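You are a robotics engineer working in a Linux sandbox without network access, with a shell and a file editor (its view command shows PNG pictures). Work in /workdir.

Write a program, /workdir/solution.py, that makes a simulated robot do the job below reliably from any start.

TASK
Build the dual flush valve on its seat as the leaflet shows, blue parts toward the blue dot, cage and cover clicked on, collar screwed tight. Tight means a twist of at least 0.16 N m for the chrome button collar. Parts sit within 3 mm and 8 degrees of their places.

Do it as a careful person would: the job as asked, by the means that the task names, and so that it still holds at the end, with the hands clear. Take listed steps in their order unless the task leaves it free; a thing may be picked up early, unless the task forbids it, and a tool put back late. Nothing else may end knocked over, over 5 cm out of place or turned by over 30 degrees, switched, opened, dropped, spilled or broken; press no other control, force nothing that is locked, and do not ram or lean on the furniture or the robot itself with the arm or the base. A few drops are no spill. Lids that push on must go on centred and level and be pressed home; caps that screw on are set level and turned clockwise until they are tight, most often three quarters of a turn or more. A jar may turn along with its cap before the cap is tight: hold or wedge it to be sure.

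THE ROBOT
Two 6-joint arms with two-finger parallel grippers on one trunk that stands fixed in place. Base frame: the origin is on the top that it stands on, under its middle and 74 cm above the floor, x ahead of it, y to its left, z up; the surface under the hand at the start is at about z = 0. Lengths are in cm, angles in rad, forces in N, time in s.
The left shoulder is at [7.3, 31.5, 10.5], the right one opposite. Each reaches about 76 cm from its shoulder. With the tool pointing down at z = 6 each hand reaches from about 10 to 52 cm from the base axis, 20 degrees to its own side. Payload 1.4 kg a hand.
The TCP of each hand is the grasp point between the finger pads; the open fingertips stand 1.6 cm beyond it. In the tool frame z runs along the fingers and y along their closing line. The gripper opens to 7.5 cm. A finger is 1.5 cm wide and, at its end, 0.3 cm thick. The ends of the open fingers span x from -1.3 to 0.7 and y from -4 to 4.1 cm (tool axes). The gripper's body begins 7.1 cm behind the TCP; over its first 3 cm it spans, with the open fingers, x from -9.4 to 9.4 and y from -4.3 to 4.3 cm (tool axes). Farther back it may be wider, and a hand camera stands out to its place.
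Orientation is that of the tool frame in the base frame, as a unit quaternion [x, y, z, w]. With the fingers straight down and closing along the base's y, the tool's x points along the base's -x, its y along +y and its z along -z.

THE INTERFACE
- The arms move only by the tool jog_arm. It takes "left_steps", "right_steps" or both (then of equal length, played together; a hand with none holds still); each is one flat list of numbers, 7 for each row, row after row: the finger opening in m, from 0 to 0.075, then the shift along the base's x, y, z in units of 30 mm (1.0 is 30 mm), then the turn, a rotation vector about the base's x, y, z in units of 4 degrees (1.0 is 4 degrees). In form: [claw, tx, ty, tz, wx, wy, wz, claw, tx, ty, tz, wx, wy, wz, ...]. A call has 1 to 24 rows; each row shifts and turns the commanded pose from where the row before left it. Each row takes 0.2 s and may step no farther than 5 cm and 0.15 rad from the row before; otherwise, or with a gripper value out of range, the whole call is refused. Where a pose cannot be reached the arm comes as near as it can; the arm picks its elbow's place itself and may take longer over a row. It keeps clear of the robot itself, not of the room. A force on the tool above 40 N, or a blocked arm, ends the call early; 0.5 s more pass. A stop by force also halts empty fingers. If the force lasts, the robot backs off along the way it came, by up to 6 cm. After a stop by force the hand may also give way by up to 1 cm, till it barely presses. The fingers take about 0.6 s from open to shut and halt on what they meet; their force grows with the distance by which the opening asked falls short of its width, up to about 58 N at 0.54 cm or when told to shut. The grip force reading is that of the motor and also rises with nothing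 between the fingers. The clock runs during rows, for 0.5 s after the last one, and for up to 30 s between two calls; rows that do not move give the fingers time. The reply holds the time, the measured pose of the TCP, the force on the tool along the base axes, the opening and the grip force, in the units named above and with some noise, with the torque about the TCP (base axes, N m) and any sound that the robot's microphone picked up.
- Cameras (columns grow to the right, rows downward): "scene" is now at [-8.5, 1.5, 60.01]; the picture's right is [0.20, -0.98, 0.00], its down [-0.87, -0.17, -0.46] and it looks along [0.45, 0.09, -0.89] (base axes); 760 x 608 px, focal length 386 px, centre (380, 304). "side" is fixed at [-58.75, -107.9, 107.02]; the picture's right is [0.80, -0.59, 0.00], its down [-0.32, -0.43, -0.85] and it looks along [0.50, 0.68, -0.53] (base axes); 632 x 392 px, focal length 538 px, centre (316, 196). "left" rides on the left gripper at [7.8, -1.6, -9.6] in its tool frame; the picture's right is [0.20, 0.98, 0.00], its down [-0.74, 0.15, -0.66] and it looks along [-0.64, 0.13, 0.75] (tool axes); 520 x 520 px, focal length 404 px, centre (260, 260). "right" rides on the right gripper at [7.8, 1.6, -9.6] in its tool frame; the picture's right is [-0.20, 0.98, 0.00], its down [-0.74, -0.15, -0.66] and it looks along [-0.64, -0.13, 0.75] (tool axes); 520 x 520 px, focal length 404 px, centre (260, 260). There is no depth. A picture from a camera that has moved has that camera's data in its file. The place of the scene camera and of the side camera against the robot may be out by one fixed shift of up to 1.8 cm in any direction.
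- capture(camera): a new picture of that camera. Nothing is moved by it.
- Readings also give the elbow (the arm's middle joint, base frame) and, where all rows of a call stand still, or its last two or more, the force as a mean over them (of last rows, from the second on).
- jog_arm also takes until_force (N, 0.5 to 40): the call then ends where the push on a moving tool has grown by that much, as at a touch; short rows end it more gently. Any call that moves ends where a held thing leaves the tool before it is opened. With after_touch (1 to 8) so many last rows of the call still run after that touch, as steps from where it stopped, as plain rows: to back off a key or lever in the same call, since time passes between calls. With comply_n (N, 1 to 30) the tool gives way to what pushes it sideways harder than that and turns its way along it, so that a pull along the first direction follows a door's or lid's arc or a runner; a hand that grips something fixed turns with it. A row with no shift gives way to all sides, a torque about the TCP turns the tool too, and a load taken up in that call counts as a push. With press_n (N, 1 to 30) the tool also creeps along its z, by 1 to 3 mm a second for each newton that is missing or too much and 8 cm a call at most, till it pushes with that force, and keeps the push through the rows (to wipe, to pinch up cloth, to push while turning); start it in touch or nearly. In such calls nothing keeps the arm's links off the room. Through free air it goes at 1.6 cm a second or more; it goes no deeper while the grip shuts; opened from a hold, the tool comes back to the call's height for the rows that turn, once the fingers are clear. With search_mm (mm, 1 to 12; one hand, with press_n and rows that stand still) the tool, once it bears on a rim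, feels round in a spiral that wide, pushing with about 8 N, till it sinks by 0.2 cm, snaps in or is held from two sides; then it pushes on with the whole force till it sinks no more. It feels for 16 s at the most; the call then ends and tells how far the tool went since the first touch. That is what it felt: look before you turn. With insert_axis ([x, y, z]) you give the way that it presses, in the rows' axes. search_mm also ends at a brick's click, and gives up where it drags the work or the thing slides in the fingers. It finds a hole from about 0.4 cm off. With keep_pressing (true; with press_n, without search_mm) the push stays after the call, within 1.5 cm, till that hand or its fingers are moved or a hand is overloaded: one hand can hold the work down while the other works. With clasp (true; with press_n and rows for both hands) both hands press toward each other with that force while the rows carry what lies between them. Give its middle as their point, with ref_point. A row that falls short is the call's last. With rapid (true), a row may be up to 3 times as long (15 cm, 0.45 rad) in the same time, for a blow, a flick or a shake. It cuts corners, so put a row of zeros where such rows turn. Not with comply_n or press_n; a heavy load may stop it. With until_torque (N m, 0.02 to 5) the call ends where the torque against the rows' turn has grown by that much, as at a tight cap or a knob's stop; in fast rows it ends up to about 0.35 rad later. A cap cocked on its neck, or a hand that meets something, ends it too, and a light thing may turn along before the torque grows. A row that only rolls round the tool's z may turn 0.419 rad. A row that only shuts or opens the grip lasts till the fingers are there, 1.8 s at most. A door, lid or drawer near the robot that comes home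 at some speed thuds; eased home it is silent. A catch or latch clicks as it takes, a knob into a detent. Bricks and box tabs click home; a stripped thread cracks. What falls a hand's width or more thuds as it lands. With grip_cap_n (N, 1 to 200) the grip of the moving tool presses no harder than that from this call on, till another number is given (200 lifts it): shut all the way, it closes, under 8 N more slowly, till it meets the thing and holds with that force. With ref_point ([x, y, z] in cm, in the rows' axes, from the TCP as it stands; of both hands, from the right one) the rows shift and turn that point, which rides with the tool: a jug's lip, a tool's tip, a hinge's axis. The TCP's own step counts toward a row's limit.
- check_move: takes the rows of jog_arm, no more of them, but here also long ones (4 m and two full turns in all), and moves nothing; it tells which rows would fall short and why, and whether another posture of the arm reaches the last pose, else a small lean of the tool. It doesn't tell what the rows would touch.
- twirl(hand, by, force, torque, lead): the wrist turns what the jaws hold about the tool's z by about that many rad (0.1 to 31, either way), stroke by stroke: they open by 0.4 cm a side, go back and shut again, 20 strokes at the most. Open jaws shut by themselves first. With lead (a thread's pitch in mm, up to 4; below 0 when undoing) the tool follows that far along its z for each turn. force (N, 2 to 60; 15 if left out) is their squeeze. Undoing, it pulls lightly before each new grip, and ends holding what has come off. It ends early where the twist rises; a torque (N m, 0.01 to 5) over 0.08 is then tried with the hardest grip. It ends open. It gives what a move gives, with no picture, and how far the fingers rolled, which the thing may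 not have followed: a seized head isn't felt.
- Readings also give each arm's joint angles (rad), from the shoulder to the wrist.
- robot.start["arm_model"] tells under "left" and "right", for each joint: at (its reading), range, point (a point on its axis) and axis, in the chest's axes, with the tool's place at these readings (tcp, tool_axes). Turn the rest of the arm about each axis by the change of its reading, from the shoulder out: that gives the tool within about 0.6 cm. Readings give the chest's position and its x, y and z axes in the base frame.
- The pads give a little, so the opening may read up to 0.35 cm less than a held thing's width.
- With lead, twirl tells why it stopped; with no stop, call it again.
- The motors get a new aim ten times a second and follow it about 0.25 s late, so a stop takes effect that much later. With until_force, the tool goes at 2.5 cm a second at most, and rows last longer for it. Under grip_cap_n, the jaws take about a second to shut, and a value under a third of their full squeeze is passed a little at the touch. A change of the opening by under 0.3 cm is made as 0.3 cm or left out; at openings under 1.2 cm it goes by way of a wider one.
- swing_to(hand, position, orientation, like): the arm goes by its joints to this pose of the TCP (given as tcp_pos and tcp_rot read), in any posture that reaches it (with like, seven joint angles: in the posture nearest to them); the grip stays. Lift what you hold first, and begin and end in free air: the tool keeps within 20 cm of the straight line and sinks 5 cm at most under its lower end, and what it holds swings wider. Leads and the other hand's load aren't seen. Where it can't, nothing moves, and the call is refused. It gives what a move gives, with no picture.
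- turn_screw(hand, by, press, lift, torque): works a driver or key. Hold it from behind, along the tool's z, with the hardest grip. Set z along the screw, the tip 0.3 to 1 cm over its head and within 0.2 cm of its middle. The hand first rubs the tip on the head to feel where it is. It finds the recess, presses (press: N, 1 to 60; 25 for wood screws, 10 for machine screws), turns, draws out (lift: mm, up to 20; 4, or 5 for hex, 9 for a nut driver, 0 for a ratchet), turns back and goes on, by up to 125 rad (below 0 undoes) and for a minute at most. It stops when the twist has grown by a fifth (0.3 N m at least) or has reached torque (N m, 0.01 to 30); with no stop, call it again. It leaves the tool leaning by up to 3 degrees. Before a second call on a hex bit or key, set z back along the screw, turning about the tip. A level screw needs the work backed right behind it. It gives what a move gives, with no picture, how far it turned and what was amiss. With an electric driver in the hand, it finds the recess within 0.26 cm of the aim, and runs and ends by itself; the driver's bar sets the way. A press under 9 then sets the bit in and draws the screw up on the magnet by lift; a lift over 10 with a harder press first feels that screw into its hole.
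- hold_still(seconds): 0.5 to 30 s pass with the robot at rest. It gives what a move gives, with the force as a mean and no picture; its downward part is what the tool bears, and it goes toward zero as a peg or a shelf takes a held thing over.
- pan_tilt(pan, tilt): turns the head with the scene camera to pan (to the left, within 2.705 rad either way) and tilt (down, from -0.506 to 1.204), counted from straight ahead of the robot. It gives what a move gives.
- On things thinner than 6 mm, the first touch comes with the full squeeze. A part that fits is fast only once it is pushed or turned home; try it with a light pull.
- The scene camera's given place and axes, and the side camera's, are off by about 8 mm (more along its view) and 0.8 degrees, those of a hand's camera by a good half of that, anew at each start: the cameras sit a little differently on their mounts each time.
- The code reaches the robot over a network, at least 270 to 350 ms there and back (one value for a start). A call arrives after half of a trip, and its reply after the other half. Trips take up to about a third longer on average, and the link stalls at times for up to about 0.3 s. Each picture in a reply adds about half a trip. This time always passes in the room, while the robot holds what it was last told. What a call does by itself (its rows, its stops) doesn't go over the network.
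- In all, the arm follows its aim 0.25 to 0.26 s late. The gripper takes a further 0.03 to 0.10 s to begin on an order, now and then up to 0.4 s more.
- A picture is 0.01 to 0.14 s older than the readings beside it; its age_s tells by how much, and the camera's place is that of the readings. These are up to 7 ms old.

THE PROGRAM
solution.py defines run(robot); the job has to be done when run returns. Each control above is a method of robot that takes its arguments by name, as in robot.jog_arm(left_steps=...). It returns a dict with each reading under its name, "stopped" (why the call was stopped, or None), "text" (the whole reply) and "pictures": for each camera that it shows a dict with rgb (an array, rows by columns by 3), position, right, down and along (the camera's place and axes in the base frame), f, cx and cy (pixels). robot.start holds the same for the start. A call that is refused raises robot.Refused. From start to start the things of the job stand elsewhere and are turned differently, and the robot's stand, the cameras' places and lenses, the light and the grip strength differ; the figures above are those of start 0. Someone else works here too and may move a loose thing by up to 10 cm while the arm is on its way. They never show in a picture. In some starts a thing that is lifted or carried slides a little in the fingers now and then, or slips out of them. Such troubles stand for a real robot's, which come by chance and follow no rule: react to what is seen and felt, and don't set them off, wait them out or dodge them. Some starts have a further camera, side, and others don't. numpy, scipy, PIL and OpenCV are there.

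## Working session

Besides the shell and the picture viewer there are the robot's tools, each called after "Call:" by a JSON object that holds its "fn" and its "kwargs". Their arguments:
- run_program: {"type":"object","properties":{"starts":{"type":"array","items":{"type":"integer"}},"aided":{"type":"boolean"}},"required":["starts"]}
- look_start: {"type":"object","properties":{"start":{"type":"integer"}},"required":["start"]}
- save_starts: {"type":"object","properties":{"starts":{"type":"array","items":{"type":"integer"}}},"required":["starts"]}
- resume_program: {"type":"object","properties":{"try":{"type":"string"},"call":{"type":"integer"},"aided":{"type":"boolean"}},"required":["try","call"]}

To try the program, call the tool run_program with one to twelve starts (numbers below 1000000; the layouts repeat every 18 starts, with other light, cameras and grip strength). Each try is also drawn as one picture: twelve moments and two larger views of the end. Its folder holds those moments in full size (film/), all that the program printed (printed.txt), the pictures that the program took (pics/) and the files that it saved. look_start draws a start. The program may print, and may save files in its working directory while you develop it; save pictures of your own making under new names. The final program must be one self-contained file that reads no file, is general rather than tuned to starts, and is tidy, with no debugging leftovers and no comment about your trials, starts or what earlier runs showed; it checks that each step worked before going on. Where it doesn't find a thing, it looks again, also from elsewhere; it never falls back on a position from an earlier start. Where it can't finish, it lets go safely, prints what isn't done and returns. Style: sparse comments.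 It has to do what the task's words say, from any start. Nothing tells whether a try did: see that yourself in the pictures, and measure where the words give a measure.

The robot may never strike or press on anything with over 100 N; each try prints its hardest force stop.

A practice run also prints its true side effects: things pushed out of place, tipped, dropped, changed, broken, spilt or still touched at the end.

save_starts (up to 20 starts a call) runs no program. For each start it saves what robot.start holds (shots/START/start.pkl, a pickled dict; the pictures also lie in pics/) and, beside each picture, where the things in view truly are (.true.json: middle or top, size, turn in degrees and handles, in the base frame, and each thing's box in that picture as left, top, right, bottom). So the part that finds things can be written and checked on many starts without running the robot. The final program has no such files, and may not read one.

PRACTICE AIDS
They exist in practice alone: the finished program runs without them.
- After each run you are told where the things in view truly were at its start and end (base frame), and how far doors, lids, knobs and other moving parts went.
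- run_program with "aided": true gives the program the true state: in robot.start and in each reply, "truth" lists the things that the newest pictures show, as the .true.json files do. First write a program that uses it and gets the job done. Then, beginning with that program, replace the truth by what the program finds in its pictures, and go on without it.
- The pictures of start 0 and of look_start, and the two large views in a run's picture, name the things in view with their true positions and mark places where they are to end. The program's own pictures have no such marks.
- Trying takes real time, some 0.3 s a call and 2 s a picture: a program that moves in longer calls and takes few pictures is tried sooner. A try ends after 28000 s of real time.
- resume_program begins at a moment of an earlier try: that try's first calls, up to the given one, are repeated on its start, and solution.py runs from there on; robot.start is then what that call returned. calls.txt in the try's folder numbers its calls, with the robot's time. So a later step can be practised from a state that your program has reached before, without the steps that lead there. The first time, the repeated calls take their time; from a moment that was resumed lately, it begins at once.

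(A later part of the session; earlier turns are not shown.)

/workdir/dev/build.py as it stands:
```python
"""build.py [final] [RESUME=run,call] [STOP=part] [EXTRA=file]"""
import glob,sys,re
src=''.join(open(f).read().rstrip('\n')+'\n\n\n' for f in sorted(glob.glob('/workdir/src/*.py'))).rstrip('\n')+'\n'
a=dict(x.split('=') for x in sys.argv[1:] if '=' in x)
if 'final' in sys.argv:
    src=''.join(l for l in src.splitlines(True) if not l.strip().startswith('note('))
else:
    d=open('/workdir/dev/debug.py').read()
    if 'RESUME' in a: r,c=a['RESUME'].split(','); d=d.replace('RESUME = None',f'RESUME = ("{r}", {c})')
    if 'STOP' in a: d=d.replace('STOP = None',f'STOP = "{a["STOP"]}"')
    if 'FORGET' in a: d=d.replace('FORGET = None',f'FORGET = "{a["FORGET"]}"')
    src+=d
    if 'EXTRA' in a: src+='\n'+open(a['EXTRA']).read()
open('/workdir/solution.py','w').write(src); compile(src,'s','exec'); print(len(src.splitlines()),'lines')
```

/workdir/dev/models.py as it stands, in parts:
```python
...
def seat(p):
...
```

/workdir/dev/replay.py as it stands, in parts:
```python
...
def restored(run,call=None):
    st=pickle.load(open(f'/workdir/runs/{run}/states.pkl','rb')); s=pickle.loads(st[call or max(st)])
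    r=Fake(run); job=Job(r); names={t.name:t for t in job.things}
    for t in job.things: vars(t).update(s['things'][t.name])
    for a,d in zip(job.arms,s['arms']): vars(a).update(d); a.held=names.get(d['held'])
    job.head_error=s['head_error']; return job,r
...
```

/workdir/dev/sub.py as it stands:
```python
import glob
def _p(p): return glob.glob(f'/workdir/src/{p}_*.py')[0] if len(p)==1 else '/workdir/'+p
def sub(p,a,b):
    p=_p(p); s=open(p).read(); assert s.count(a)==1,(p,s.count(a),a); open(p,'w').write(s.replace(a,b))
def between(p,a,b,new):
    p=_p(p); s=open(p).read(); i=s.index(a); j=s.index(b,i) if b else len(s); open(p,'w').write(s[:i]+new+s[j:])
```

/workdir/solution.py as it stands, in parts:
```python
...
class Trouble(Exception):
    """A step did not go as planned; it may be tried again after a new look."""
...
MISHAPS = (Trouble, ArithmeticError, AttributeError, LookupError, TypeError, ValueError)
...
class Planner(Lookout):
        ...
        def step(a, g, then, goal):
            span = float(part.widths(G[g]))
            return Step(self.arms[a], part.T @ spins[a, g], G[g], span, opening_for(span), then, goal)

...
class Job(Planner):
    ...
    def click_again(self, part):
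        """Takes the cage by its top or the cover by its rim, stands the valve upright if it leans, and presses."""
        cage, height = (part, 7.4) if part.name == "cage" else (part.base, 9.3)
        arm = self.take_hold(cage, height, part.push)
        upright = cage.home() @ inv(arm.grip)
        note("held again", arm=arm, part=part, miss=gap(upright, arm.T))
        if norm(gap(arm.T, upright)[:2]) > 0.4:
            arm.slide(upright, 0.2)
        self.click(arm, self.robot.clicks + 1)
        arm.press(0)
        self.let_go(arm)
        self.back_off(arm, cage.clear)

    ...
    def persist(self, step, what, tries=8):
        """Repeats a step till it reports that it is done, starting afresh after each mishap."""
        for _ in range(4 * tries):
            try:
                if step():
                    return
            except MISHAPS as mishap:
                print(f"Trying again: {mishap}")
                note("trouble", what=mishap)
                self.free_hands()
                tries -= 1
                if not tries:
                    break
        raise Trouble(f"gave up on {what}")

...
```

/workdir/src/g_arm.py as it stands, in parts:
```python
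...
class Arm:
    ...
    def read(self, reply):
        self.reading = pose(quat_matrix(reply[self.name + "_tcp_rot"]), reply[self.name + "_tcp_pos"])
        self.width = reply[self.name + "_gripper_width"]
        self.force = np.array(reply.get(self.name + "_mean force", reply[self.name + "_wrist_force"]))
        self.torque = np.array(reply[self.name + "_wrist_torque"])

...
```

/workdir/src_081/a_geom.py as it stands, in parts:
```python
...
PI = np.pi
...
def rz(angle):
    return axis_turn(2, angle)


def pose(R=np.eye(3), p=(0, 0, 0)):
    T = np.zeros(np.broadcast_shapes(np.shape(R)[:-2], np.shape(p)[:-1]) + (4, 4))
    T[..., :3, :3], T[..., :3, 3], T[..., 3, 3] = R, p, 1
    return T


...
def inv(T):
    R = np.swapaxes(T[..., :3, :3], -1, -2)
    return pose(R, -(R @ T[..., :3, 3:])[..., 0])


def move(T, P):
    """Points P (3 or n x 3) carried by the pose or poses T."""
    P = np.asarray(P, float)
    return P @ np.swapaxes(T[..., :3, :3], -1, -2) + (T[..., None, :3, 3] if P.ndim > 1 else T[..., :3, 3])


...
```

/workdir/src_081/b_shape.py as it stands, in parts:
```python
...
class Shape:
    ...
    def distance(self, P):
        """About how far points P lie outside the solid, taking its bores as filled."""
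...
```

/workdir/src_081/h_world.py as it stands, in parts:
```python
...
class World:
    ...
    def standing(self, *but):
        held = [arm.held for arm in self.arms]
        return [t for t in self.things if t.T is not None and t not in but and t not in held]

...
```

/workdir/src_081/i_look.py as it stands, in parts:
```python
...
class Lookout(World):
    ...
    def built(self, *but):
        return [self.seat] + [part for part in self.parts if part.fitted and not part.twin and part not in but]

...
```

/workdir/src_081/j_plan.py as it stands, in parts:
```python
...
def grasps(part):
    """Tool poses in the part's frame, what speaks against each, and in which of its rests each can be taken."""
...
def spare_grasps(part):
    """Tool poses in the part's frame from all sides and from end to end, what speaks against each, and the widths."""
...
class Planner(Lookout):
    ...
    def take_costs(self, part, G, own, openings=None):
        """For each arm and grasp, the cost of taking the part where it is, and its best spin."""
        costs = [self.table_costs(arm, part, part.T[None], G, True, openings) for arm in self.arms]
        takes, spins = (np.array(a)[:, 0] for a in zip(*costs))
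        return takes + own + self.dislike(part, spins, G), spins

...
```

```bash
cd /workdir/dev && cat > e31.py <<'EOF'
from sub import *
sub('k','''        for _ in range(4 * tries):
            try:
                if step():
                    return
            except MISHAPS as mishap:
                print(f"Trying again: {mishap}")
''','''        why = "it takes too many steps"
        for _ in range(4 * tries):
            try:
                if step():
                    return
            except MISHAPS as mishap:
                why = str(mishap)
                print(f"Trying again: {why}")
''')
sub('k','''raise Trouble(f"gave up on {what}")''','''raise Trouble(f"gave up on {what}, because {why}")''')
sub('k','''"""Takes the cage by its top or the cover by its rim,''','''"""Takes the cage by its sides or the cover by its rim,''')
EOF
python3 e31.py && cd .. && rm -rf src_081 && cp -r src src_089 && python3 dev/build.py final && python3 dev/lint.py; cp solution.py /tmp/final_089.py; md5sum solution.py; grep -n "note(\|DEV\|pickle\|open(" solution.py | head; cat dev/lint.py
```

```text
2678 lines
long lines Counter()
['# log(R/G), log(G/B) and log brightness of each material in a picture balanced on the table', 'GUIDED = 1.2  # this far into its fit, a part finds its way by itself', "# The joints' friction, as half their dead band in rad, and their stiffness in N m / rad.", '# Poses that hide most of the part score well too easily, so the amount of edge borne out counts for more.', '# It has only rolled, which the jaws need not follow.', "# A lone button leans over its twin's place, so the twin comes in aslant and nudges it upright.", '# A finger now bears on the twin, and would twist it in opening.', '# Now and then all loose things are sought anew, in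 case this part was taken for one of them.']
['print(f"While freeing the {arm.name} hand: {mishap}")', 'print(f"Trying again: {why}")', 'print("The valve is built" + (", but a catch may be open." if job.robot.clicks < job.catches() else "."))', 'print(f"Stopped: {trouble}. Not fitted: {\', \'.join(p.name for p in job.parts if not p.fitted) or \'nothing\'}.")', 'print(f"Stopped: {trouble}.")']
90c61614cfe3a5928455e77cd2fd4286  solution.py
import ast,sys,re,collections
src=open('/workdir/solution.py').read(); t=ast.parse(src)
loads=collections.Counter()
for n in ast.walk(t):
    if isinstance(n,ast.Name) and isinstance(n.ctx,ast.Load): loads[n.id]+=1
    if isinstance(n,ast.Attribute) and isinstance(n.ctx,ast.Load): loads[n.attr]+=1
    if isinstance(n,ast.Constant) and isinstance(n.value,str): loads[n.value]+=1
for n in ast.walk(t):
    if isinstance(n,(ast.FunctionDef,ast.ClassDef)) and not loads[n.name] and not n.name.startswith('__') and n.name!='run': print('unused def',n.name)
    if isinstance(n,ast.Attribute) and isinstance(n.ctx,ast.Store) and not loads[n.attr]: print('unused attr',n.attr,n.lineno)
    if isinstance(n,ast.alias) and not loads[(n.asname or n.name)]: print('unused import',n.name)
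    if isinstance(n,ast.FunctionDef):
        st={x.id for x in ast.walk(n) if isinstance(x,ast.Name) and isinstance(x.ctx,ast.Store)}|{a.arg for a in n.args.args}
        ld={x.id for x in ast.walk(n) if isinstance(x,ast.Name) and isinstance(x.ctx,ast.Load)}
        for v in st-ld-{'_','self'}: print('unused var',n.name,v)
for n in t.body:
    if isinstance(n,ast.Assign):
        for x in ast.walk(n.targets[0]):
            if isinstance(x,ast.Name) and not loads[x.id]: print('unused const',x.id)
L=src.split('\n'); print('long lines',collections.Counter(min(len(l)//5*5,150) for l in L if len(l)>120))
print([l.strip() for l in L if '#' in l and not l.startswith('# ---')])
print([l.strip() for l in L if re.search(r'\b(open|note|print|pickle|time)\(',l)])
```

Call:
{"fn": "run_program", "kwargs": {"starts": [156,157,158,159,160,161,162,163,164,165,166,167]}}

```text
start 156: the program ran to its end; ended at 1512 s after 594 calls; force stops 0; side effects: none; picture: runs/089_start156/film.png
truly, at the start (base frame, cm): red valve washer middle [43.3, 23.5, 0.5], turned 72.0 degrees; grey lift tube middle [32.9, 22.4, 3.9], turned 112.0 degrees; blue float middle [45.5, 9.0, 2.1], turned -3.0 degrees; green float middle [27.7, -7.8, 1.3], turned 147.0 degrees; blue dotted button middle [19.3, 5.0, 1.1], turned 83.0 degrees; green dotted button middle [15.9, -15.1, 1.1], turned -106.0 degrees; valve cage middle [39.8, -19.8, 3.1], turned 142.0 degrees; grey valve cover middle [38.9, 34.7, 1.2], turned 127.0 degrees; chrome button collar middle [20.0, -3.6, 1.7], turned 56.0 degrees; valve leaflet middle [62.5, 7.1, 13.3], turned -96.0 degrees
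truly, at the end (base frame, cm): red valve washer middle [33.2, 1.8, 2.9], turned 29.0 degrees; grey lift tube middle [33.2, 1.8, 6.7], turned 119.0 degrees; blue float middle [33.3, 6.8, 7.5], turned -45.0 degrees; green float middle [33.3, -3.2, 6.7], turned 163.0 degrees; blue dotted button middle [33.3, 2.9, 15.8], turned 88.0 degrees; green dotted button middle [33.1, 0.9, 15.8], turned -92.0 degrees; valve cage middle [33.3, 1.8, 7.6], turned -90.0 degrees; grey valve cover middle [33.3, 1.8, 12.4], turned 90.0 degrees; chrome button collar middle [33.3, 1.8, 13.8], turned 67.0 degrees
Trying again: the lift tube is not where it was seen
The valve is built.

start 157: the program ran to its end; ended at 1413 s after 554 calls; force stops 0; side effects: none; picture: runs/089_start157/film.png
truly, at the start (base frame, cm): red valve washer middle [22.0, 2.4, 0.5], turned 131.0 degrees; grey lift tube middle [20.3, 10.1, 3.9], turned 5.0 degrees; blue float middle [47.7, 33.9, 2.1], turned 142.0 degrees; green float middle [45.9, -21.3, 1.3], turned 31.0 degrees; blue dotted button middle [41.8, 19.7, 1.1], turned 168.0 degrees; green dotted button middle [57.5, -20.6, 1.1], turned 61.0 degrees; valve cage middle [13.9, -16.6, 3.1], turned 24.0 degrees; grey valve cover middle [30.0, 26.5, 1.2], turned 42.0 degrees; chrome button collar middle [35.5, -30.7, 1.7], turned 11.0 degrees; valve leaflet middle [58.8, 6.3, 13.3], turned -85.0 degrees
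truly, at the end (base frame, cm): red valve washer middle [33.3, 1.8, 2.9], turned 142.0 degrees; grey lift tube middle [33.2, 1.8, 6.7], turned 26.0 degrees; blue float middle [33.3, 6.8, 7.5], turned 62.0 degrees; green float middle [33.3, -3.2, 6.7], turned 109.0 degrees; blue dotted button middle [33.3, 2.9, 15.8], turned 91.0 degrees; green dotted button middle [33.2, 0.8, 15.8], turned -89.0 degrees; valve cage middle [33.3, 1.8, 7.6], turned -90.0 degrees; grey valve cover middle [33.3, 1.8, 12.4], turned 90.0 degrees; chrome button collar middle [33.3, 1.8, 13.8], turned 57.0 degrees
The valve is built.

start 158: the program ran to its end; ended at 1432 s after 558 calls; force stops 0; side effects: none; picture: runs/089_start158/film.png
truly, at the start (base frame, cm): red valve washer middle [33.4, -2.6, 0.5], turned 0.0 degrees; grey lift tube middle [41.4, 39.6, 3.9], turned -12.0 degrees; blue float middle [19.1, 17.8, 2.1], turned 89.0 degrees; green float middle [45.1, -18.9, 1.3], turned 133.0 degrees; blue dotted button middle [23.0, 7.8, 1.1], turned -130.0 degrees; green push rod middle [27.3, -13.8, 2.5], turned -90.0 degrees; green dotted button middle [15.5, -2.7, 1.1], turned -163.0 degrees; valve cage middle [16.2, -15.3, 3.1], turned 174.0 degrees; grey valve cover middle [26.2, 32.5, 1.2], turned 91.0 degrees; chrome button collar middle [38.0, -10.6, 1.7], turned -32.0 degrees; valve leaflet middle [63.0, 14.6, 13.3], turned -102.0 degrees
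truly, at the end (base frame, cm): red valve washer middle [33.2, 11.8, 2.9], turned 26.0 degrees; grey lift tube middle [33.2, 11.8, 6.7], turned -55.0 degrees; blue float middle [33.3, 16.8, 7.5], turned 38.0 degrees; green float middle [33.3, 6.8, 6.7], turned -158.0 degrees; blue dotted button middle [33.2, 12.8, 15.8], turned 89.0 degrees; green push rod middle [33.3, 10.8, 14.0], turned -45.0 degrees; green dotted button middle [33.3, 10.7, 15.8], turned -91.0 degrees; valve cage middle [33.3, 11.8, 7.6], turned -90.0 degrees; grey valve cover middle [33.3, 11.8, 12.4], turned 90.0 degrees; chrome button collar middle [33.3, 11.8, 13.8], turned -19.0 degrees
The valve is built.

start 159: the program ran to its end; ended at 1418 s after 538 calls; force stops 0; side effects: none; picture: runs/089_start159/film.png
truly, at the start (base frame, cm): red valve washer middle [39.9, 6.7, 0.5], turned 164.0 degrees; grey lift tube middle [16.4, 18.3, 3.9], turned -126.0 degrees; blue float middle [21.6, 34.6, 2.1], turned -135.0 degrees; green float middle [37.2, 20.2, 1.3], turned -174.0 degrees; blue dotted button middle [41.4, 41.8, 1.1], turned 62.0 degrees; green dotted button middle [9.7, -2.8, 1.1], turned 20.0 degrees; valve cage middle [50.8, -18.8, 3.1], turned -57.0 degrees; grey valve cover middle [25.1, 45.9, 1.2], turned 90.0 degrees; chrome button collar middle [35.6, -26.2, 1.7], turned 145.0 degrees; valve leaflet middle [57.0, 15.6, 13.3], turned -89.0 degrees
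truly, at the end (base frame, cm): red valve washer middle [28.3, 6.9, 2.9], turned 151.0 degrees; grey lift tube middle [28.3, 6.9, 6.7], turned -157.0 degrees; blue float middle [28.3, 11.8, 7.5], turned 80.0 degrees; green float middle [28.3, 1.7, 6.7], turned 127.0 degrees; blue dotted button middle [28.3, 7.8, 15.8], turned 93.0 degrees; green dotted button middle [28.3, 5.7, 15.8], turned -87.0 degrees; valve cage middle [28.3, 6.8, 7.6], turned -90.0 degrees; grey valve cover middle [28.3, 6.8, 12.4], turned 90.0 degrees; chrome button collar middle [28.3, 6.8, 13.8], turned -178.0 degrees
The valve is built.

start 160: the program ran to its end; ended at 1453 s after 559 calls; force stops 0; side effects: none; picture: runs/089_start160/film.png
truly, at the start (base frame, cm): red valve washer middle [11.3, 16.6, 0.5], turned 20.0 degrees; grey lift tube middle [45.0, -5.1, 3.9], turned -177.0 degrees; blue float middle [25.8, 4.6, 2.1], turned -96.0 degrees; green float middle [32.9, -39.5, 1.3], turned -27.0 degrees; blue dotted button middle [21.2, 11.6, 1.1], turned -25.0 degrees; green dotted button middle [53.6, -42.8, 1.1], turned 81.0 degrees; valve cage middle [16.2, -14.3, 3.1], turned 44.0 degrees; grey valve cover middle [35.0, 18.6, 1.2], turned 86.0 degrees; chrome button collar middle [51.7, -33.1, 1.7], turned 169.0 degrees; valve leaflet middle [63.9, -4.3, 13.3], turned -96.0 degrees
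truly, at the end (base frame, cm): red valve washer middle [33.3, -8.1, 2.9], turned -5.0 degrees; grey lift tube middle [33.3, -8.1, 6.7], turned -163.0 degrees; blue float middle [33.3, -3.2, 7.5], turned -82.0 degrees; green float middle [33.3, -13.2, 6.7], turned 77.0 degrees; blue dotted button middle [33.3, -7.2, 15.8], turned 90.0 degrees; green dotted button middle [33.3, -9.2, 15.8], turned -89.0 degrees; valve cage middle [33.3, -8.2, 7.6], turned -90.0 degrees; grey valve cover middle [33.3, -8.2, 12.4], turned 90.0 degrees; chrome button collar middle [33.3, -8.2, 13.8], turned -146.0 degrees
The valve is built.

start 161: the program ran to its end; ended at 1459 s after 594 calls; force stops 0; side effects: none; picture: runs/089_start161/film.png
truly, at the start (base frame, cm): red valve washer middle [15.7, 25.0, 0.5], turned 163.0 degrees; grey lift tube middle [26.2, 36.4, 3.9], turned -103.0 degrees; blue float middle [24.6, 8.0, 2.1], turned -61.0 degrees; green float middle [19.1, -5.6, 1.3], turned -131.0 degrees; blue push rod middle [27.3, 0.4, 2.5], turned -90.0 degrees; blue dotted button middle [7.8, 51.4, 1.1], turned -10.0 degrees; green push rod middle [27.3, -3.8, 2.5], turned -90.0 degrees; green dotted button middle [15.6, 9.4, 1.1], turned -166.0 degrees; valve cage middle [45.4, -9.4, 3.1], turned 175.0 degrees; grey valve cover middle [40.8, 46.8, 1.2], turned -167.0 degrees; chrome button collar middle [45.4, 28.1, 1.7], turned 75.0 degrees; valve leaflet middle [62.9, 29.3, 13.3], turned -82.0 degrees
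truly, at the end (base frame, cm): red valve washer middle [33.3, 21.8, 2.9], turned 132.0 degrees; grey lift tube middle [33.3, 21.8, 6.7], turned -134.0 degrees; blue float middle [33.3, 26.8, 7.5], turned 43.0 degrees; green float middle [33.3, 16.8, 6.7], turned -133.0 degrees; blue dotted button middle [7.8, 51.4, 1.1], turned -10.0 degrees; green push rod middle [32.1, 11.1, 0.3], turned 174.0 degrees; green dotted button middle [15.6, 9.4, 1.1], turned -166.0 degrees; valve cage middle [33.3, 21.8, 7.6], turned -90.0 degrees; grey valve cover middle [33.3, 21.8, 12.4], turned 90.0 degrees; chrome button collar middle [45.4, 28.1, 1.7], turned 75.0 degrees; grey nozzle strip middle [24.8, -85.9, 0.8], turned -90.0 degrees
Trying again: the left arm stopped short (the green push rod slipped out)
Trying again: no grasp brings the green push rod to its place
Trying again: no grasp brings the green push rod to its place
Trying again: no grasp brings the green push rod to its place
Trying again: no grasp brings the green push rod to its place
Trying again: no grasp brings the green push rod to its place
Trying again: no grasp brings the green push rod to its place
Trying again: no grasp brings the green push rod to its place
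Stopped: gave up on the green push rod, because no grasp brings the green push rod to its place. Not fitted: green push rod, collar, blue button, green button.

start 162: the program ran to its end; ended at 1280 s after 507 calls; force stops 0; side effects: none; picture: runs/089_start162/film.png
truly, at the start (base frame, cm): red valve washer middle [21.2, 47.9, 0.5], turned -165.0 degrees; grey lift tube middle [39.7, 27.7, 3.9], turned 123.0 degrees; blue float middle [15.9, 6.0, 2.1], turned -40.0 degrees; green float middle [14.7, 19.5, 1.3], turned 11.0 degrees; blue push rod middle [22.3, -4.6, 2.5], turned -90.0 degrees; blue dotted button middle [20.5, 39.5, 1.1], turned 121.0 degrees; green push rod middle [22.3, -8.8, 2.5], turned -90.0 degrees; green dotted button middle [31.3, -0.9, 1.1], turned 161.0 degrees; valve cage middle [47.7, -20.1, 3.1], turned -129.0 degrees; grey valve cover middle [38.1, 49.5, 1.2], turned -151.0 degrees; chrome button collar middle [3.4, 10.0, 1.7], turned 144.0 degrees
truly, at the end (base frame, cm): red valve washer middle [28.2, 16.8, 2.9], turned 92.0 degrees; grey lift tube middle [28.2, 16.8, 6.7], turned 94.0 degrees; blue float middle [28.3, 21.8, 7.5], turned -53.0 degrees; green float middle [28.3, 11.8, 6.7], turned -52.0 degrees; blue push rod middle [28.3, 17.8, 14.0], turned -59.0 degrees; blue dotted button middle [28.3, 17.9, 15.8], turned 88.0 degrees; green push rod middle [28.3, 15.8, 14.0], turned -45.0 degrees; green dotted button middle [28.3, 15.7, 15.8], turned -88.0 degrees; valve cage middle [28.3, 16.8, 7.6], turned -90.0 degrees; grey valve cover middle [28.3, 16.8, 12.4], turned 90.0 degrees; chrome button collar middle [28.3, 16.8, 13.8], turned -109.0 degrees
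The valve is built.

start 163: the program ran to its end; ended at 1362 s after 548 calls; force stops 0; side effects: none; picture: runs/089_start163/film.png
truly, at the start (base frame, cm): red valve washer middle [45.7, 23.4, 0.5], turned -30.0 degrees; grey lift tube middle [42.9, -26.7, 3.9], turned -148.0 degrees; blue float middle [30.4, 11.9, 2.1], turned -68.0 degrees; green float middle [16.8, -14.5, 1.3], turned -180.0 degrees; blue push rod middle [27.3, -29.6, 2.5], turned -90.0 degrees; blue dotted button middle [31.3, 26.8, 1.1], turned 15.0 degrees; green push rod middle [27.3, -33.8, 2.5], turned -90.0 degrees; green dotted button middle [37.3, -44.9, 1.1], turned 162.0 degrees; valve cage middle [18.5, -47.2, 3.1], turned -4.0 degrees; grey valve cover middle [22.4, -2.0, 1.2], turned -92.0 degrees; chrome button collar middle [27.2, -22.2, 1.7], turned 109.0 degrees; valve leaflet middle [63.3, -16.0, 13.3], turned -92.0 degrees
truly, at the end (base frame, cm): red valve washer middle [33.3, -8.2, 2.9], turned -76.0 degrees; grey lift tube middle [33.3, -8.3, 6.7], turned -107.0 degrees; blue float middle [33.3, -3.2, 7.5], turned -52.0 degrees; green float middle [33.3, -13.2, 6.7], turned -179.0 degrees; blue dotted button middle [33.3, -7.2, 15.8], turned 91.0 degrees; green dotted button middle [33.3, -9.2, 15.8], turned -90.0 degrees; valve cage middle [33.3, -8.2, 7.6], turned -90.0 degrees; grey valve cover middle [33.3, -8.2, 12.4], turned -90.0 degrees; chrome button collar middle [33.3, -8.2, 13.8], turned 109.0 degrees
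The valve is built.

start 164: the program ran to its end; ended at 1408 s after 557 calls; force stops 0; side effects: none; picture: runs/089_start164/film.png
truly, at the start (base frame, cm): red valve washer middle [21.7, -11.9, 0.5], turned -60.0 degrees; grey lift tube middle [40.4, 26.6, 3.9], turned 131.0 degrees; blue float middle [34.4, 18.3, 2.1], turned -161.0 degrees; green float middle [47.6, -25.3, 1.3], turned -23.0 degrees; blue dotted button middle [25.2, 11.6, 1.1], turned 111.0 degrees; green dotted button middle [47.7, -9.5, 1.1], turned -178.0 degrees; valve cage middle [20.4, -43.2, 3.1], turned 108.0 degrees; grey valve cover middle [44.8, 13.5, 1.2], turned 109.0 degrees; chrome button collar middle [36.2, -19.9, 1.7], turned 6.0 degrees; valve leaflet middle [61.8, -4.5, 13.3], turned -91.0 degrees
truly, at the end (base frame, cm): red valve washer middle [33.4, -3.2, 2.9], turned -64.0 degrees; grey lift tube middle [33.4, -3.2, 6.7], turned 87.0 degrees; blue float middle [33.3, 1.7, 7.5], turned 137.0 degrees; green float middle [33.4, -8.2, 6.7], turned 68.0 degrees; blue dotted button middle [33.2, -2.3, 15.8], turned 90.0 degrees; green dotted button middle [33.4, -4.3, 15.8], turned -90.0 degrees; valve cage middle [33.3, -3.2, 7.6], turned -90.0 degrees; grey valve cover middle [33.3, -3.2, 12.4], turned 90.0 degrees; chrome button collar middle [33.3, -3.2, 13.8], turned 23.0 degrees
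The valve is built.

start 165: the program ran to its end; ended at 1311 s after 517 calls; force stops 0; side effects: none; picture: runs/089_start165/film.png
truly, at the start (base frame, cm): red valve washer middle [13.4, 19.7, 0.5], turned -130.0 degrees; grey lift tube middle [25.7, 31.4, 3.9], turned 112.0 degrees; blue float middle [20.4, 1.0, 2.1], turned -127.0 degrees; green float middle [47.5, -8.8, 1.3], turned -42.0 degrees; blue push rod middle [27.3, -29.6, 2.5], turned -90.0 degrees; blue dotted button middle [24.8, 9.3, 1.1], turned 151.0 degrees; green push rod middle [27.3, -33.8, 2.5], turned -90.0 degrees; green dotted button middle [20.8, -15.8, 1.1], turned -101.0 degrees; valve cage middle [42.5, -26.6, 3.1], turned -13.0 degrees; grey valve cover middle [41.0, 22.2, 1.2], turned -38.0 degrees; chrome button collar middle [50.4, -42.7, 1.7], turned -139.0 degrees; valve leaflet middle [63.0, -6.9, 13.3], turned -90.0 degrees
truly, at the end (base frame, cm): red valve washer middle [33.2, -8.2, 2.9], turned -173.0 degrees; grey lift tube middle [33.2, -8.2, 6.7], turned 44.0 degrees; blue float middle [33.3, -3.2, 7.5], turned -113.0 degrees; green float middle [33.3, -13.2, 6.7], turned 4.0 degrees; blue dotted button middle [33.3, -7.1, 15.8], turned 90.0 degrees; green dotted button middle [33.2, -9.3, 15.8], turned -96.0 degrees; valve cage middle [33.3, -8.2, 7.6], turned -90.0 degrees; grey valve cover middle [33.3, -8.2, 12.4], turned -90.0 degrees; chrome button collar middle [33.3, -8.2, 13.8], turned -95.0 degrees
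The valve is built.

start 166: the program ran to its end; ended at 1562 s after 590 calls; force stops 0; side effects: none; picture: runs/089_start166/film.png
truly, at the start (base frame, cm): red valve washer middle [39.4, 15.2, 0.5], turned 16.0 degrees; grey lift tube middle [29.4, 29.9, 3.9], turned -75.0 degrees; blue float middle [36.9, 40.2, 2.1], turned 165.0 degrees; green float middle [37.9, -1.2, 1.3], turned -19.0 degrees; blue dotted button middle [12.0, 20.7, 1.1], turned 13.0 degrees; green dotted button middle [14.7, -9.5, 1.1], turned 165.0 degrees; valve cage middle [33.3, -11.9, 3.1], turned -107.0 degrees; grey valve cover middle [9.9, 11.2, 1.2], turned -170.0 degrees; chrome button collar middle [28.6, -31.1, 1.7], turned 123.0 degrees; valve leaflet middle [56.7, -2.0, 13.3], turned -87.0 degrees
truly, at the end (base frame, cm): red valve washer middle [28.3, 6.8, 2.9], turned 66.0 degrees; grey lift tube middle [28.3, 6.8, 6.7], turned -113.0 degrees; blue float middle [28.3, 11.8, 7.5], turned 73.0 degrees; green float middle [28.3, 1.7, 6.7], turned -100.0 degrees; blue dotted button middle [28.3, 7.8, 15.8], turned 89.0 degrees; green dotted button middle [28.2, 5.8, 15.8], turned -92.0 degrees; valve cage middle [28.3, 6.8, 7.6], turned -90.0 degrees; grey valve cover middle [28.3, 6.8, 12.4], turned -90.0 degrees; chrome button collar middle [28.3, 6.8, 13.8], turned -146.0 degrees
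Trying again: the left arm stopped short (the lift tube slipped out)
Trying again: the left arm stopped short (the blue button slipped out)
The valve is built.

start 167: the program ran to its end; ended at 1672 s after 668 calls; force stops 0; side effects: none; picture: runs/089_start167/film.png
truly, at the start (base frame, cm): red valve washer middle [29.5, -8.3, 0.5], turned -32.0 degrees; grey lift tube middle [13.0, 3.7, 3.9], turned 140.0 degrees; blue float middle [40.3, 3.4, 2.1], turned 32.0 degrees; green float middle [4.9, 15.2, 1.3], turned 127.0 degrees; blue dotted button middle [42.7, 19.6, 1.1], turned 2.0 degrees; green dotted button middle [37.2, -2.9, 1.1], turned 23.0 degrees; valve cage middle [34.4, -25.9, 3.1], turned 137.0 degrees; grey valve cover middle [29.2, 44.0, 1.2], turned -106.0 degrees; chrome button collar middle [9.1, -14.8, 1.7], turned 143.0 degrees; valve leaflet middle [57.0, 7.7, 13.3], turned -84.0 degrees
truly, at the end (base frame, cm): red valve washer middle [28.3, 6.7, 2.9], turned -22.0 degrees; grey lift tube middle [28.2, 6.8, 6.7], turned 169.0 degrees; blue float middle [28.3, 11.8, 7.5], turned 3.0 degrees; green float middle [28.3, 1.7, 6.7], turned 127.0 degrees; blue dotted button middle [28.1, 7.8, 15.8], turned 92.0 degrees; green dotted button middle [28.3, 5.7, 15.8], turned -88.0 degrees; valve cage middle [28.3, 6.8, 7.6], turned -90.0 degrees; grey valve cover middle [28.3, 6.8, 12.4], turned 90.0 degrees; chrome button collar middle [28.3, 6.8, 13.8], turned -180.0 degrees
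Trying again: the jaws did not close on the cover
Trying again: the green button does not sit right
The valve is built.
```

```bash
cd /workdir && ls runs/089_start161/pics | tail -20; ls runs/089_start161/film; wc -l runs/089_start161/calls.txt; grep -n "def seat_shape" -A22 src/c_parts.py; grep -n "def rod_shape" -A8 src/c_parts.py; grep -n "def finger_balls" -B2 -A25 src/e_kin.py; sed -n 1,15p src/j_plan.py
```

```text
613_scene.json
613_scene.png
615_scene.json
615_scene.png
621_scene.json
621_scene.png
623_scene.json
623_scene.png
625_left.json
625_left.png
627_right.json
627_right.png
629_left.json
629_left.png
631_right.json
631_right.png
636_left.json
636_left.png
638_left.json
638_left.png
00_0s.png
01_128s.png
02_291s.png
03_784s.png
04_902s.png
05_1031s.png
06_1174s.png
07_1213s.png
08_1263s.png
09_1326s.png
10_1389s.png
11_1459s.png
594 runs/089_start161/calls.txt
13:def seat_shape():
14-    s = Shape().box(WOOD, -8.2, 8.2, -5.2, 5.2, 0, 1.2).turned(WHITE, [(3.9, 1.2), (3.9, 2.4), (0, 2.4)])
15-    s.turned(WHITE, [(2.95, 2.4), (2.95, 2.65), (2.8, 2.8), (2.6, 2.8), (2.45, 2.65), (2.45, 2.4)])
16-    s.disc(BLACK, (0, 0), 1.17, 2.4)
17-    for a in (-1, 1):
18-        s.box(WHITE, 3 * a, 6.2 * a, -1.28, 1.28, 1.2, 2.398).disc(BLUE if a > 0 else GREEN, (7.2 * a, 0), 0.68, 1.2)
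19-        for b in (-1, 1):
20-            s.box(WHITE, 4.4 * a, 6 * a, 0.85 * b, 1.28 * b, 2.4, 2.95).disc(STEEL, (7.5 * a, 4.5 * b), 0.33, 1.2)
21-    return s.done(0.4)
22-
23-
24-def stand_shape():
25-    s = Shape().box(WOOD, -4.2, 4.2, -1.8, 1.8, 0, 0.6)
26-    for a in (-1, 1):
27-        s.turned(WOOD, [(0.7, 0.6), (0.7, 2), (0.4, 2), (0.4, 0.6)], (2.1 * a, 0))
28-        for b in (-1, 1):
29-            s.disc(STEEL, (3.5 * a, 1.1 * b), 0.33, 0.6)
30-    return s.done(0.25)
31-
32-
33-def nest_shape():
34-    s = Shape().box(WOOD, -2.5, 2.5, -2.5, 2.5, 0, 0.6)
35-    return s.turned(WOOD, [(1.7, 0.6), (1.7, 1.3), (1.1, 1.3), (1.1, 0.6)]).done()
76:def rod_shape(colour):
77-    return Shape().turned(colour, [(0, 0), (0.22, 0), (0.29, 0.08), (0.29, 3.72), (0.22, 3.8), (0, 3.8)]).done(0.2)
78-
79-
80-def button_shape(colour):
81-    a = np.linspace(-1, 1, 13) * np.arccos(0.08 / 2.045)
82-    s = Shape().prism(WHITE, 2.045 * np.c_[np.cos(a), np.sin(a)], 1.2, 2.2).disc(colour, (1.03, 0), 0.58, 2.2)
83-    half = [(1.96, 0.56), (1.68, 1.17), (1, 1.78), (0.08, 2.04)]
84-    s.prism(WHITE, [(x, -y) for x, y in half[::-1]] + [(2.04, 0)] + half, 0, 1.2)
102-
103-
104:def finger_balls(width):
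105-    """Balls that fill both fingers, in tool axes."""
106-    rows = []
107-    for z, far, back in ((1.57, -0.45, 0.3), (1.05, -1.05, 0.41), (0.4, -1.55, 0.52), (-0.3, -2.25, 0.64),
108-                         (-1.1, -3.0, 0.8), (-2.1, -3.9, 1.2), (-3.3, -4.95, 1.7), (-4.6, -7.6, 2.25)):
109-        r = back / 2
110-        n = int((0.72 - far - back) / (0.35 + r)) + 2
111-        rows += [beads((0.72 - r, s * (width / 2 + r), z), (far + r, s * (width / 2 + r), z), r, n) for s in (-1, 1)]
112-    return np.vstack(rows)
113-
114-
# ---------------------------------------------------------------- planning grasps

LOOK, HOVER, REGRASP, PITCH = 6.0, 0.7, 4.0, 0.2
Step = namedtuple("Step", "arm T G span opening then goal")
HEIGHTS = np.array([0, 0.15, 0.3, 0.45, 0.6, 0.75, 0.9, 1.3, 1.8, 2.5, 3.5, 5, 7])


def opening_for(width):
    return np.minimum(width + 2.2, 7.3)


def hand_balls(side, opening):
    return np.vstack([finger_balls(opening), palm_balls(side, opening)])
```

View /workdir/runs/089_start161/film.png

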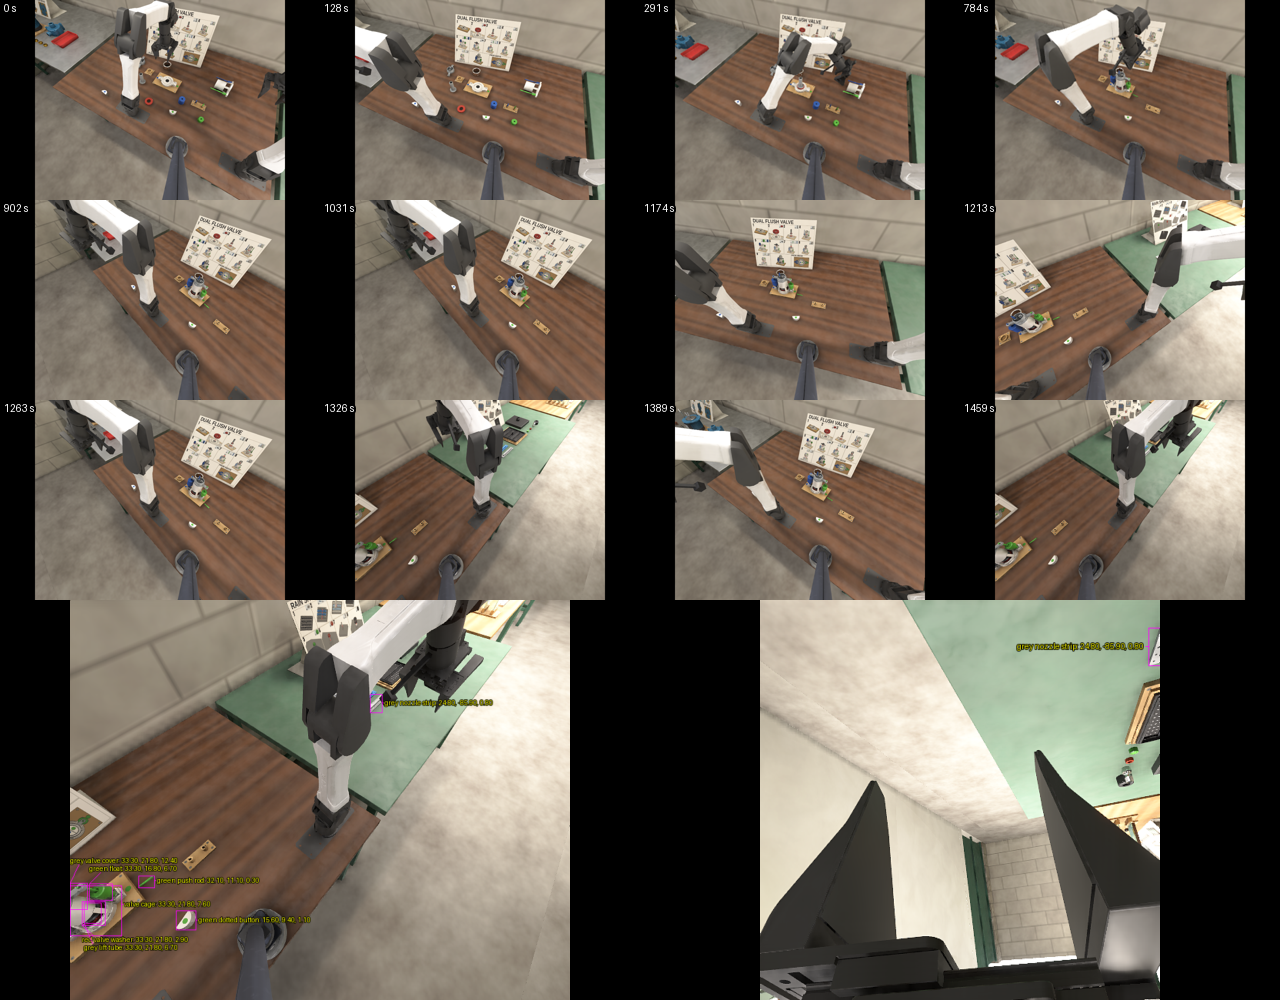

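```bash
cd /workdir && cat dev/replay.py; ls -d runs/0[67][0-9]_* | awk -F start '{print $0, $2%18}' | grep " 17$"; sed -n 85,103p src/e_kin.py; grep -h "slipped out" runs/0[5-8]*/printed.txt | sed 's/.*(//' | sort | uniq -c; grep -l "no grasp" runs/0[4-8]*/printed.txt
```

```text
"""Offline: restore a job state and serve stored pictures."""
exec(open('/workdir/dev/lib.py').read())
from PIL import Image
def load_pic(path):
    d=json.load(open(path[:-4]+'.json')); d['rgb']=np.array(Image.open(path).convert('RGB')); return d
class Fake:
    class Refused(Exception): pass
    def __init__(s,run): s.run=run; s.start=pickle.load(open(f'/workdir/runs/{run}/start.pkl','rb')); s.queue=[]
    def capture(s,camera):
        f=s.queue.pop(0); assert camera in f,(f,camera); return {'pictures':{camera:load_pic(f)},'text':''}
def restored(run,call=None):
    st=pickle.load(open(f'/workdir/runs/{run}/states.pkl','rb')); s=pickle.loads(st[call or max(st)])
    r=Fake(run); job=Job(r); names={t.name:t for t in job.things}
    for t in job.things: vars(t).update(s['things'][t.name])
    for a,d in zip(job.arms,s['arms']): vars(a).update(d); a.held=names.get(d['held'])
    job.head_error=s['head_error']; return job,r
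def pic_of(run,call):
    caps=[int(l.split()[0]) for l in open(f'/workdir/runs/{run}/calls.txt') if 'capture' in l]
    fs=sorted((f for f in glob.glob(f'/workdir/runs/{run}/pics/*.png') if not os.path.basename(f).startswith('000_')),key=lambda f:int(os.path.basename(f).split('_')[0]))
    return fs[len(fs)-len(caps)+caps.index(call)]
def looks_of(run,kind=None):
    L=pickle.load(open(f'/workdir/runs/{run}/looks.pkl','rb')); return [(c,k) for c,k in sorted(L) if kind is None or k in kind],L
_jobs={}
def at_look(run,key,L):
    s,args=pickle.loads(L[key])
    if run not in _jobs: r=Fake(run); _jobs[run]=Job(r),r
    job,r=_jobs[run]; names={t.name:t for t in job.things}|{a.name:a for a in job.arms}
    for t in job.things: vars(t).update(s['things'][t.name])
    for a,d in zip(job.arms,s['arms']):
        vars(a).update(d); a.held=names.get(d['held'])
        if d.get('bias') is not None: a.biases=[d['bias']]
    job.head_error=s['head_error']
    args=[[names.get(y) for y in x] if isinstance(x,list) else names.get(x,x) if isinstance(x,str) else x for x in args]
    r.queue=[]
    for c in (key[0]+1,key[0]+2):
        try: r.queue.append(pic_of(run,c))
        except ValueError: break
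    return job,args
def views_at(run,job,calls):
    """Views of these capture calls, with the arms where the jogs left them."""
    jogs=pickle.load(open(f'/workdir/runs/{run}/jogs.pkl','rb')); r=_jobs[run][1]; r.pan_tilt=lambda **k:{'text':''}
    for c in calls:
        last=[j for j in jogs if j[0]<c][-1]
        for a in job.arms: a.read(last[2])
        f=pic_of(run,c); r.queue=[f]
        yield c,(job.head_view(0) if 'scene' in f else job.hand_view([a for a in job.arms if a.name in f][0]))
runs/067_start107 17
runs/069_start125 17
runs/070_start143 17
    T, points, axes = chain(side, q)
    _, shoulder, elbow, wrist, knuckle, _ = np.moveaxis(points, -2, 0)
    across = axes[..., 1, :]
    along = unit(wrist - elbow)
    crook = elbow + 5.5 * np.cross(along, across) + 1.5 * along
    outward = -side * axes[..., 4, :]
    return np.concatenate([beads(shoulder, elbow, np.linspace([4.5], [6.0], 7), 7), beads(crook, wrist, 4.3, 7),
                           beads(wrist + 4 * outward, knuckle + 6 * outward, 3.8, 2),
                           beads(knuckle, knuckle + 6 * T[..., :3, 2], 3.5, 3)], -2)


def palm_balls(side, width):
    """Balls that fill the gripper's body and camera, in tool axes."""
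    rails = [beads((x, -3.2, -8.3), (x, 3.2, -8.3), 1.6, 4) for x in (-8.3, -5.7, -3.1, -0.5)]
    sleds = [beads((-9.2, s * (width / 2 + 1.3), -6.3), (-0.4, s * (width / 2 + 1.3), -6.3), 1.4, 5) for s in (-1, 1)]
    stalk = [beads((0.5, 0.5 * side, -11), (5, 1.2 * side, -10.5), 1.0, 3), [(8.4, 1.7 * side, -10.3, 2.2)]]
    return np.vstack(rails + sleds + stalk + [[(-8.8, 0, -11.5, 2.6)]])


      4 the blue button slipped out)
      1 the blue float slipped out)
      7 the cage slipped out)
      1 the collar slipped out)
      3 the cover slipped out)
      1 the green button slipped out)
      1 the green float slipped out)
      1 the green push rod slipped out)
      4 the lift tube slipped out)
      1 the washer slipped out)
runs/042_start21/printed.txt
runs/042_start24/printed.txt
runs/042_start25/printed.txt
runs/042_start26/printed.txt
runs/043_start28/printed.txt
runs/043_start29/printed.txt
runs/044_start33/printed.txt
runs/046_start38/printed.txt
runs/046_start55/printed.txt
runs/047_start1/printed.txt
runs/047_start2/printed.txt
runs/047_start6/printed.txt
runs/048_start7/printed.txt
runs/048_start8/printed.txt
runs/048_start9/printed.txt
runs/049_start14/printed.txt
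runs/049_start17/printed.txt
runs/050_start51/printed.txt
runs/053_start79/printed.txt
runs/068_start110/printed.txt
runs/089_start161/printed.txt
```

```bash
cd /workdir && python3 dev/build.py >/dev/null && cat > dev/t90.py <<'EOF'
exec(open('/workdir/dev/replay.py').read())
import time,sys
def state_for(run,name):
    st=pickle.load(open(f'/workdir/runs/{run}/states.pkl','rb'))
    for c in sorted(st):
        s=pickle.loads(st[c]); order=[n for n in s['things']][4:]
        nxt=next((n for n in order if not s['things'][n]['fitted']),None)
        if nxt==name: return restored(run,c)[0]
def sample(job,part,rng,far=7):
    while True:
        i=rng.integers(len(part.rests))
        if 'rod' in part.name: i=1
        p=move(job.seat.T,np.r_[rng.uniform(-8.2-far-3,8.2+far+3),rng.uniform(-5.2-far-3,5.2+far+3),0])
        T=pose(rz(rng.uniform(0,2*PI)),p)@part.rests[i]
        pts=move(T,part.shape.points); pts=pts[::len(pts)//150+1]
        d=min(t.shape.distance(move(inv(t.T),pts)).min() for t in job.built())
        others=min(t.shape.distance(move(inv(t.T),pts)).min() for t in job.standing(part))
        if 0.02<d<far and others>0.02: return T,i,d
def graspable(job,part):
    G,own,_=grasps(part)
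    if job.take_costs(part,G,own)[0].min()<np.inf: return 1
    G,own,w=spare_grasps(part)
    return 2 if job.take_costs(part,G,own,w+1.4)[0].min()<np.inf else 0
RUNS=['070_start143','070_start132','070_start137','070_start140']
if __name__=='__main__':
  for name in sys.argv[1:]:
    rows=[]; t0=time.time(); rng=np.random.default_rng(0)
    for run in RUNS:
        job=state_for(run,name); part=[p for p in job.parts if p.name==name][0]
        for _ in range(40):
            part.T,i,d=sample(job,part,rng); part.doubt=0.1
            rows.append((d,i,graspable(job,part)))
    R=np.array(rows)
    print(name,f"{time.time()-t0:.0f}s",[(f"<{b}",int(((R[:,0]>=a)&(R[:,0]<b)&(R[:,2]==0)).sum()),int(((R[:,0]>=a)&(R[:,0]<b)).sum())) for a,b in ((0,.5),(.5,1),(1,2),(2,3),(3,5),(5,7))],'by rest',[(int((R[R[:,1]==i,2]==0).sum()),int((R[:,1]==i).sum())) for i in range(4)],flush=True)
EOF
ls -d runs/070_*| tr '\n' ' '; (python3 dev/t90.py "green push rod" "green button" "lift tube" & python3 dev/t90.py "green float" "cover" "collar" "washer"; wait)
```

```text
runs/070_start129 runs/070_start133 runs/070_start134 runs/070_start135 runs/070_start136 runs/070_start137 runs/070_start138 runs/070_start139 runs/070_start140 runs/070_start141 runs/070_start142 runs/070_start143 Traceback (most recent call last):
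  File "/workdir/dev/t90.py", line 29, in <module>
    job=state_for(run,name); part=[p for p in job.parts if p.name==name][0]
  File "/workdir/dev/t90.py", line 4, in state_for
    st=pickle.load(open(f'/workdir/runs/{run}/states.pkl','rb'))
                   ~~~~^^^^^^^^^^^^^^^^^^^^^^^^^^^^^^^^^^^^^^^^
FileNotFoundError: [Errno 2] No such file or directory: '/workdir/runs/070_start132/states.pkl'
Traceback (most recent call last):
  File "/workdir/dev/t90.py", line 29, in <module>
    job=state_for(run,name); part=[p for p in job.parts if p.name==name][0]
  File "/workdir/dev/t90.py", line 4, in state_for
    st=pickle.load(open(f'/workdir/runs/{run}/states.pkl','rb'))
                   ~~~~^^^^^^^^^^^^^^^^^^^^^^^^^^^^^^^^^^^^^^^^
FileNotFoundError: [Errno 2] No such file or directory: '/workdir/runs/070_start132/states.pkl'
```

```bash
cd /workdir && sed -i 's/070_start132/070_start133/' dev/t90.py; (python3 dev/t90.py "green push rod" "green button" "lift tube" & python3 dev/t90.py "green float" "cover" "collar" "washer"; wait)
```

```text
green float 80s [('<0.5', 0, 6), ('<1', 0, 7), ('<2', 0, 24), ('<3', 1, 24), ('<5', 0, 39), ('<7', 0, 60)] by rest [(0, 71), (1, 89), (0, 0), (0, 0)]
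green push rod 90s [('<0.5', 8, 11), ('<1', 4, 5), ('<2', 3, 14), ('<3', 1, 23), ('<5', 5, 47), ('<7', 8, 60)] by rest [(0, 0), (29, 160), (0, 0), (0, 0)]
cover 29s [('<0.5', 2, 24), ('<1', 1, 8), ('<2', 1, 34), ('<3', 0, 23), ('<5', 1, 42), ('<7', 1, 29)] by rest [(0, 31), (0, 67), (6, 62), (0, 0)]
green button 33s [('<0.5', 2, 6), ('<1', 0, 5), ('<2', 0, 18), ('<3', 0, 32), ('<5', 2, 41), ('<7', 2, 58)] by rest [(0, 30), (0, 43), (0, 45), (6, 42)]
collar 19s [('<0.5', 0, 6), ('<1', 0, 18), ('<2', 0, 20), ('<3', 0, 21), ('<5', 0, 47), ('<7', 0, 48)] by rest [(0, 40), (0, 64), (0, 56), (0, 0)]
washer 19s [('<0.5', 0, 6), ('<1', 0, 9), ('<2', 0, 29), ('<3', 0, 24), ('<5', 0, 52), ('<7', 1, 40)] by rest [(1, 160), (0, 0), (0, 0), (0, 0)]
lift tube 29s [('<0.5', 0, 10), ('<1', 0, 12), ('<2', 1, 28), ('<3', 0, 23), ('<5', 0, 45), ('<7', 1, 42)] by rest [(0, 77), (2, 83), (0, 0), (0, 0)]
```

```bash
cd /workdir && for d in runs/0[5-9][0-9]_*; do f=$d/printed.txt; if [ -f $f ] && [ "$(head -1 $d/calls.txt | cut -d' ' -f1)" = 1 ] && ! grep -q "^The valve is built\.$" $f; then echo "$d $(wc -l < $d/calls.txt): $(sort $f | uniq -c | sort -rn | head -3 | cut -c1-130 | tr '\n' '|')"; fi; done | grep -v "start146" | cut -c1-400
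```

```text
runs/050_start51 669:       6 Trying again: the blue button is not where it was seen|      1 Trying again: the jaws did not close on the blue push rod|      1 Trying again: the blue button does not sit right|
runs/052_start66 678:       7 Trying again: the green button does not stay in one place|      1 Trying again: the green button cannot be lined up|      1 Stopped: gave up on the green button. Not fitted: green button.|
runs/052_start71 1155:       2 Trying again: the blue button does not stay in one place|      1 Trying again: the blue button does not go into its place|      1 Stopped: gave up on the blue button. Not fitted: blue button, green button.|
runs/053_start79 332:       6 Trying again: no grasp brings the blue float to its place|      1 While freeing the left hand: the left arm stopped short (out of reach)|      1 Trying again: the green float is not to be seen in the fingers|
runs/054_start90 741:       8 Trying again: the green push rod is not where it was seen|      4 Trying again: the cage is not where it was seen|      2 Trying again: the cage was not found|
runs/054_start95 785:       8 Trying again: the cage was not found|      1 Stopped: gave up on the cage. Not fitted: cage, blue float, green float, cover, blue push rod, green push rod, collar, blu|
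runs/068_start110 665:       4 Trying again: no grasp brings the blue button to its place|      2 Trying again: the blue button is not where it was seen|      1 Trying again: the left arm stopped short (the cover slipped out)|
runs/069_start129 777:       8 Trying again: the cage was not found|      1 Stopped: gave up on the cage. Not fitted: cage, blue float, green float, cover, blue push rod, green push rod, collar, blu|
runs/089_start161 594:       7 Trying again: no grasp brings the green push rod to its place|      1 Trying again: the left arm stopped short (the green push rod slipped out)|      1 Stopped: gave up on the green push rod, because no grasp brings the green push rod to its place. Not fitted: green push ro|
```

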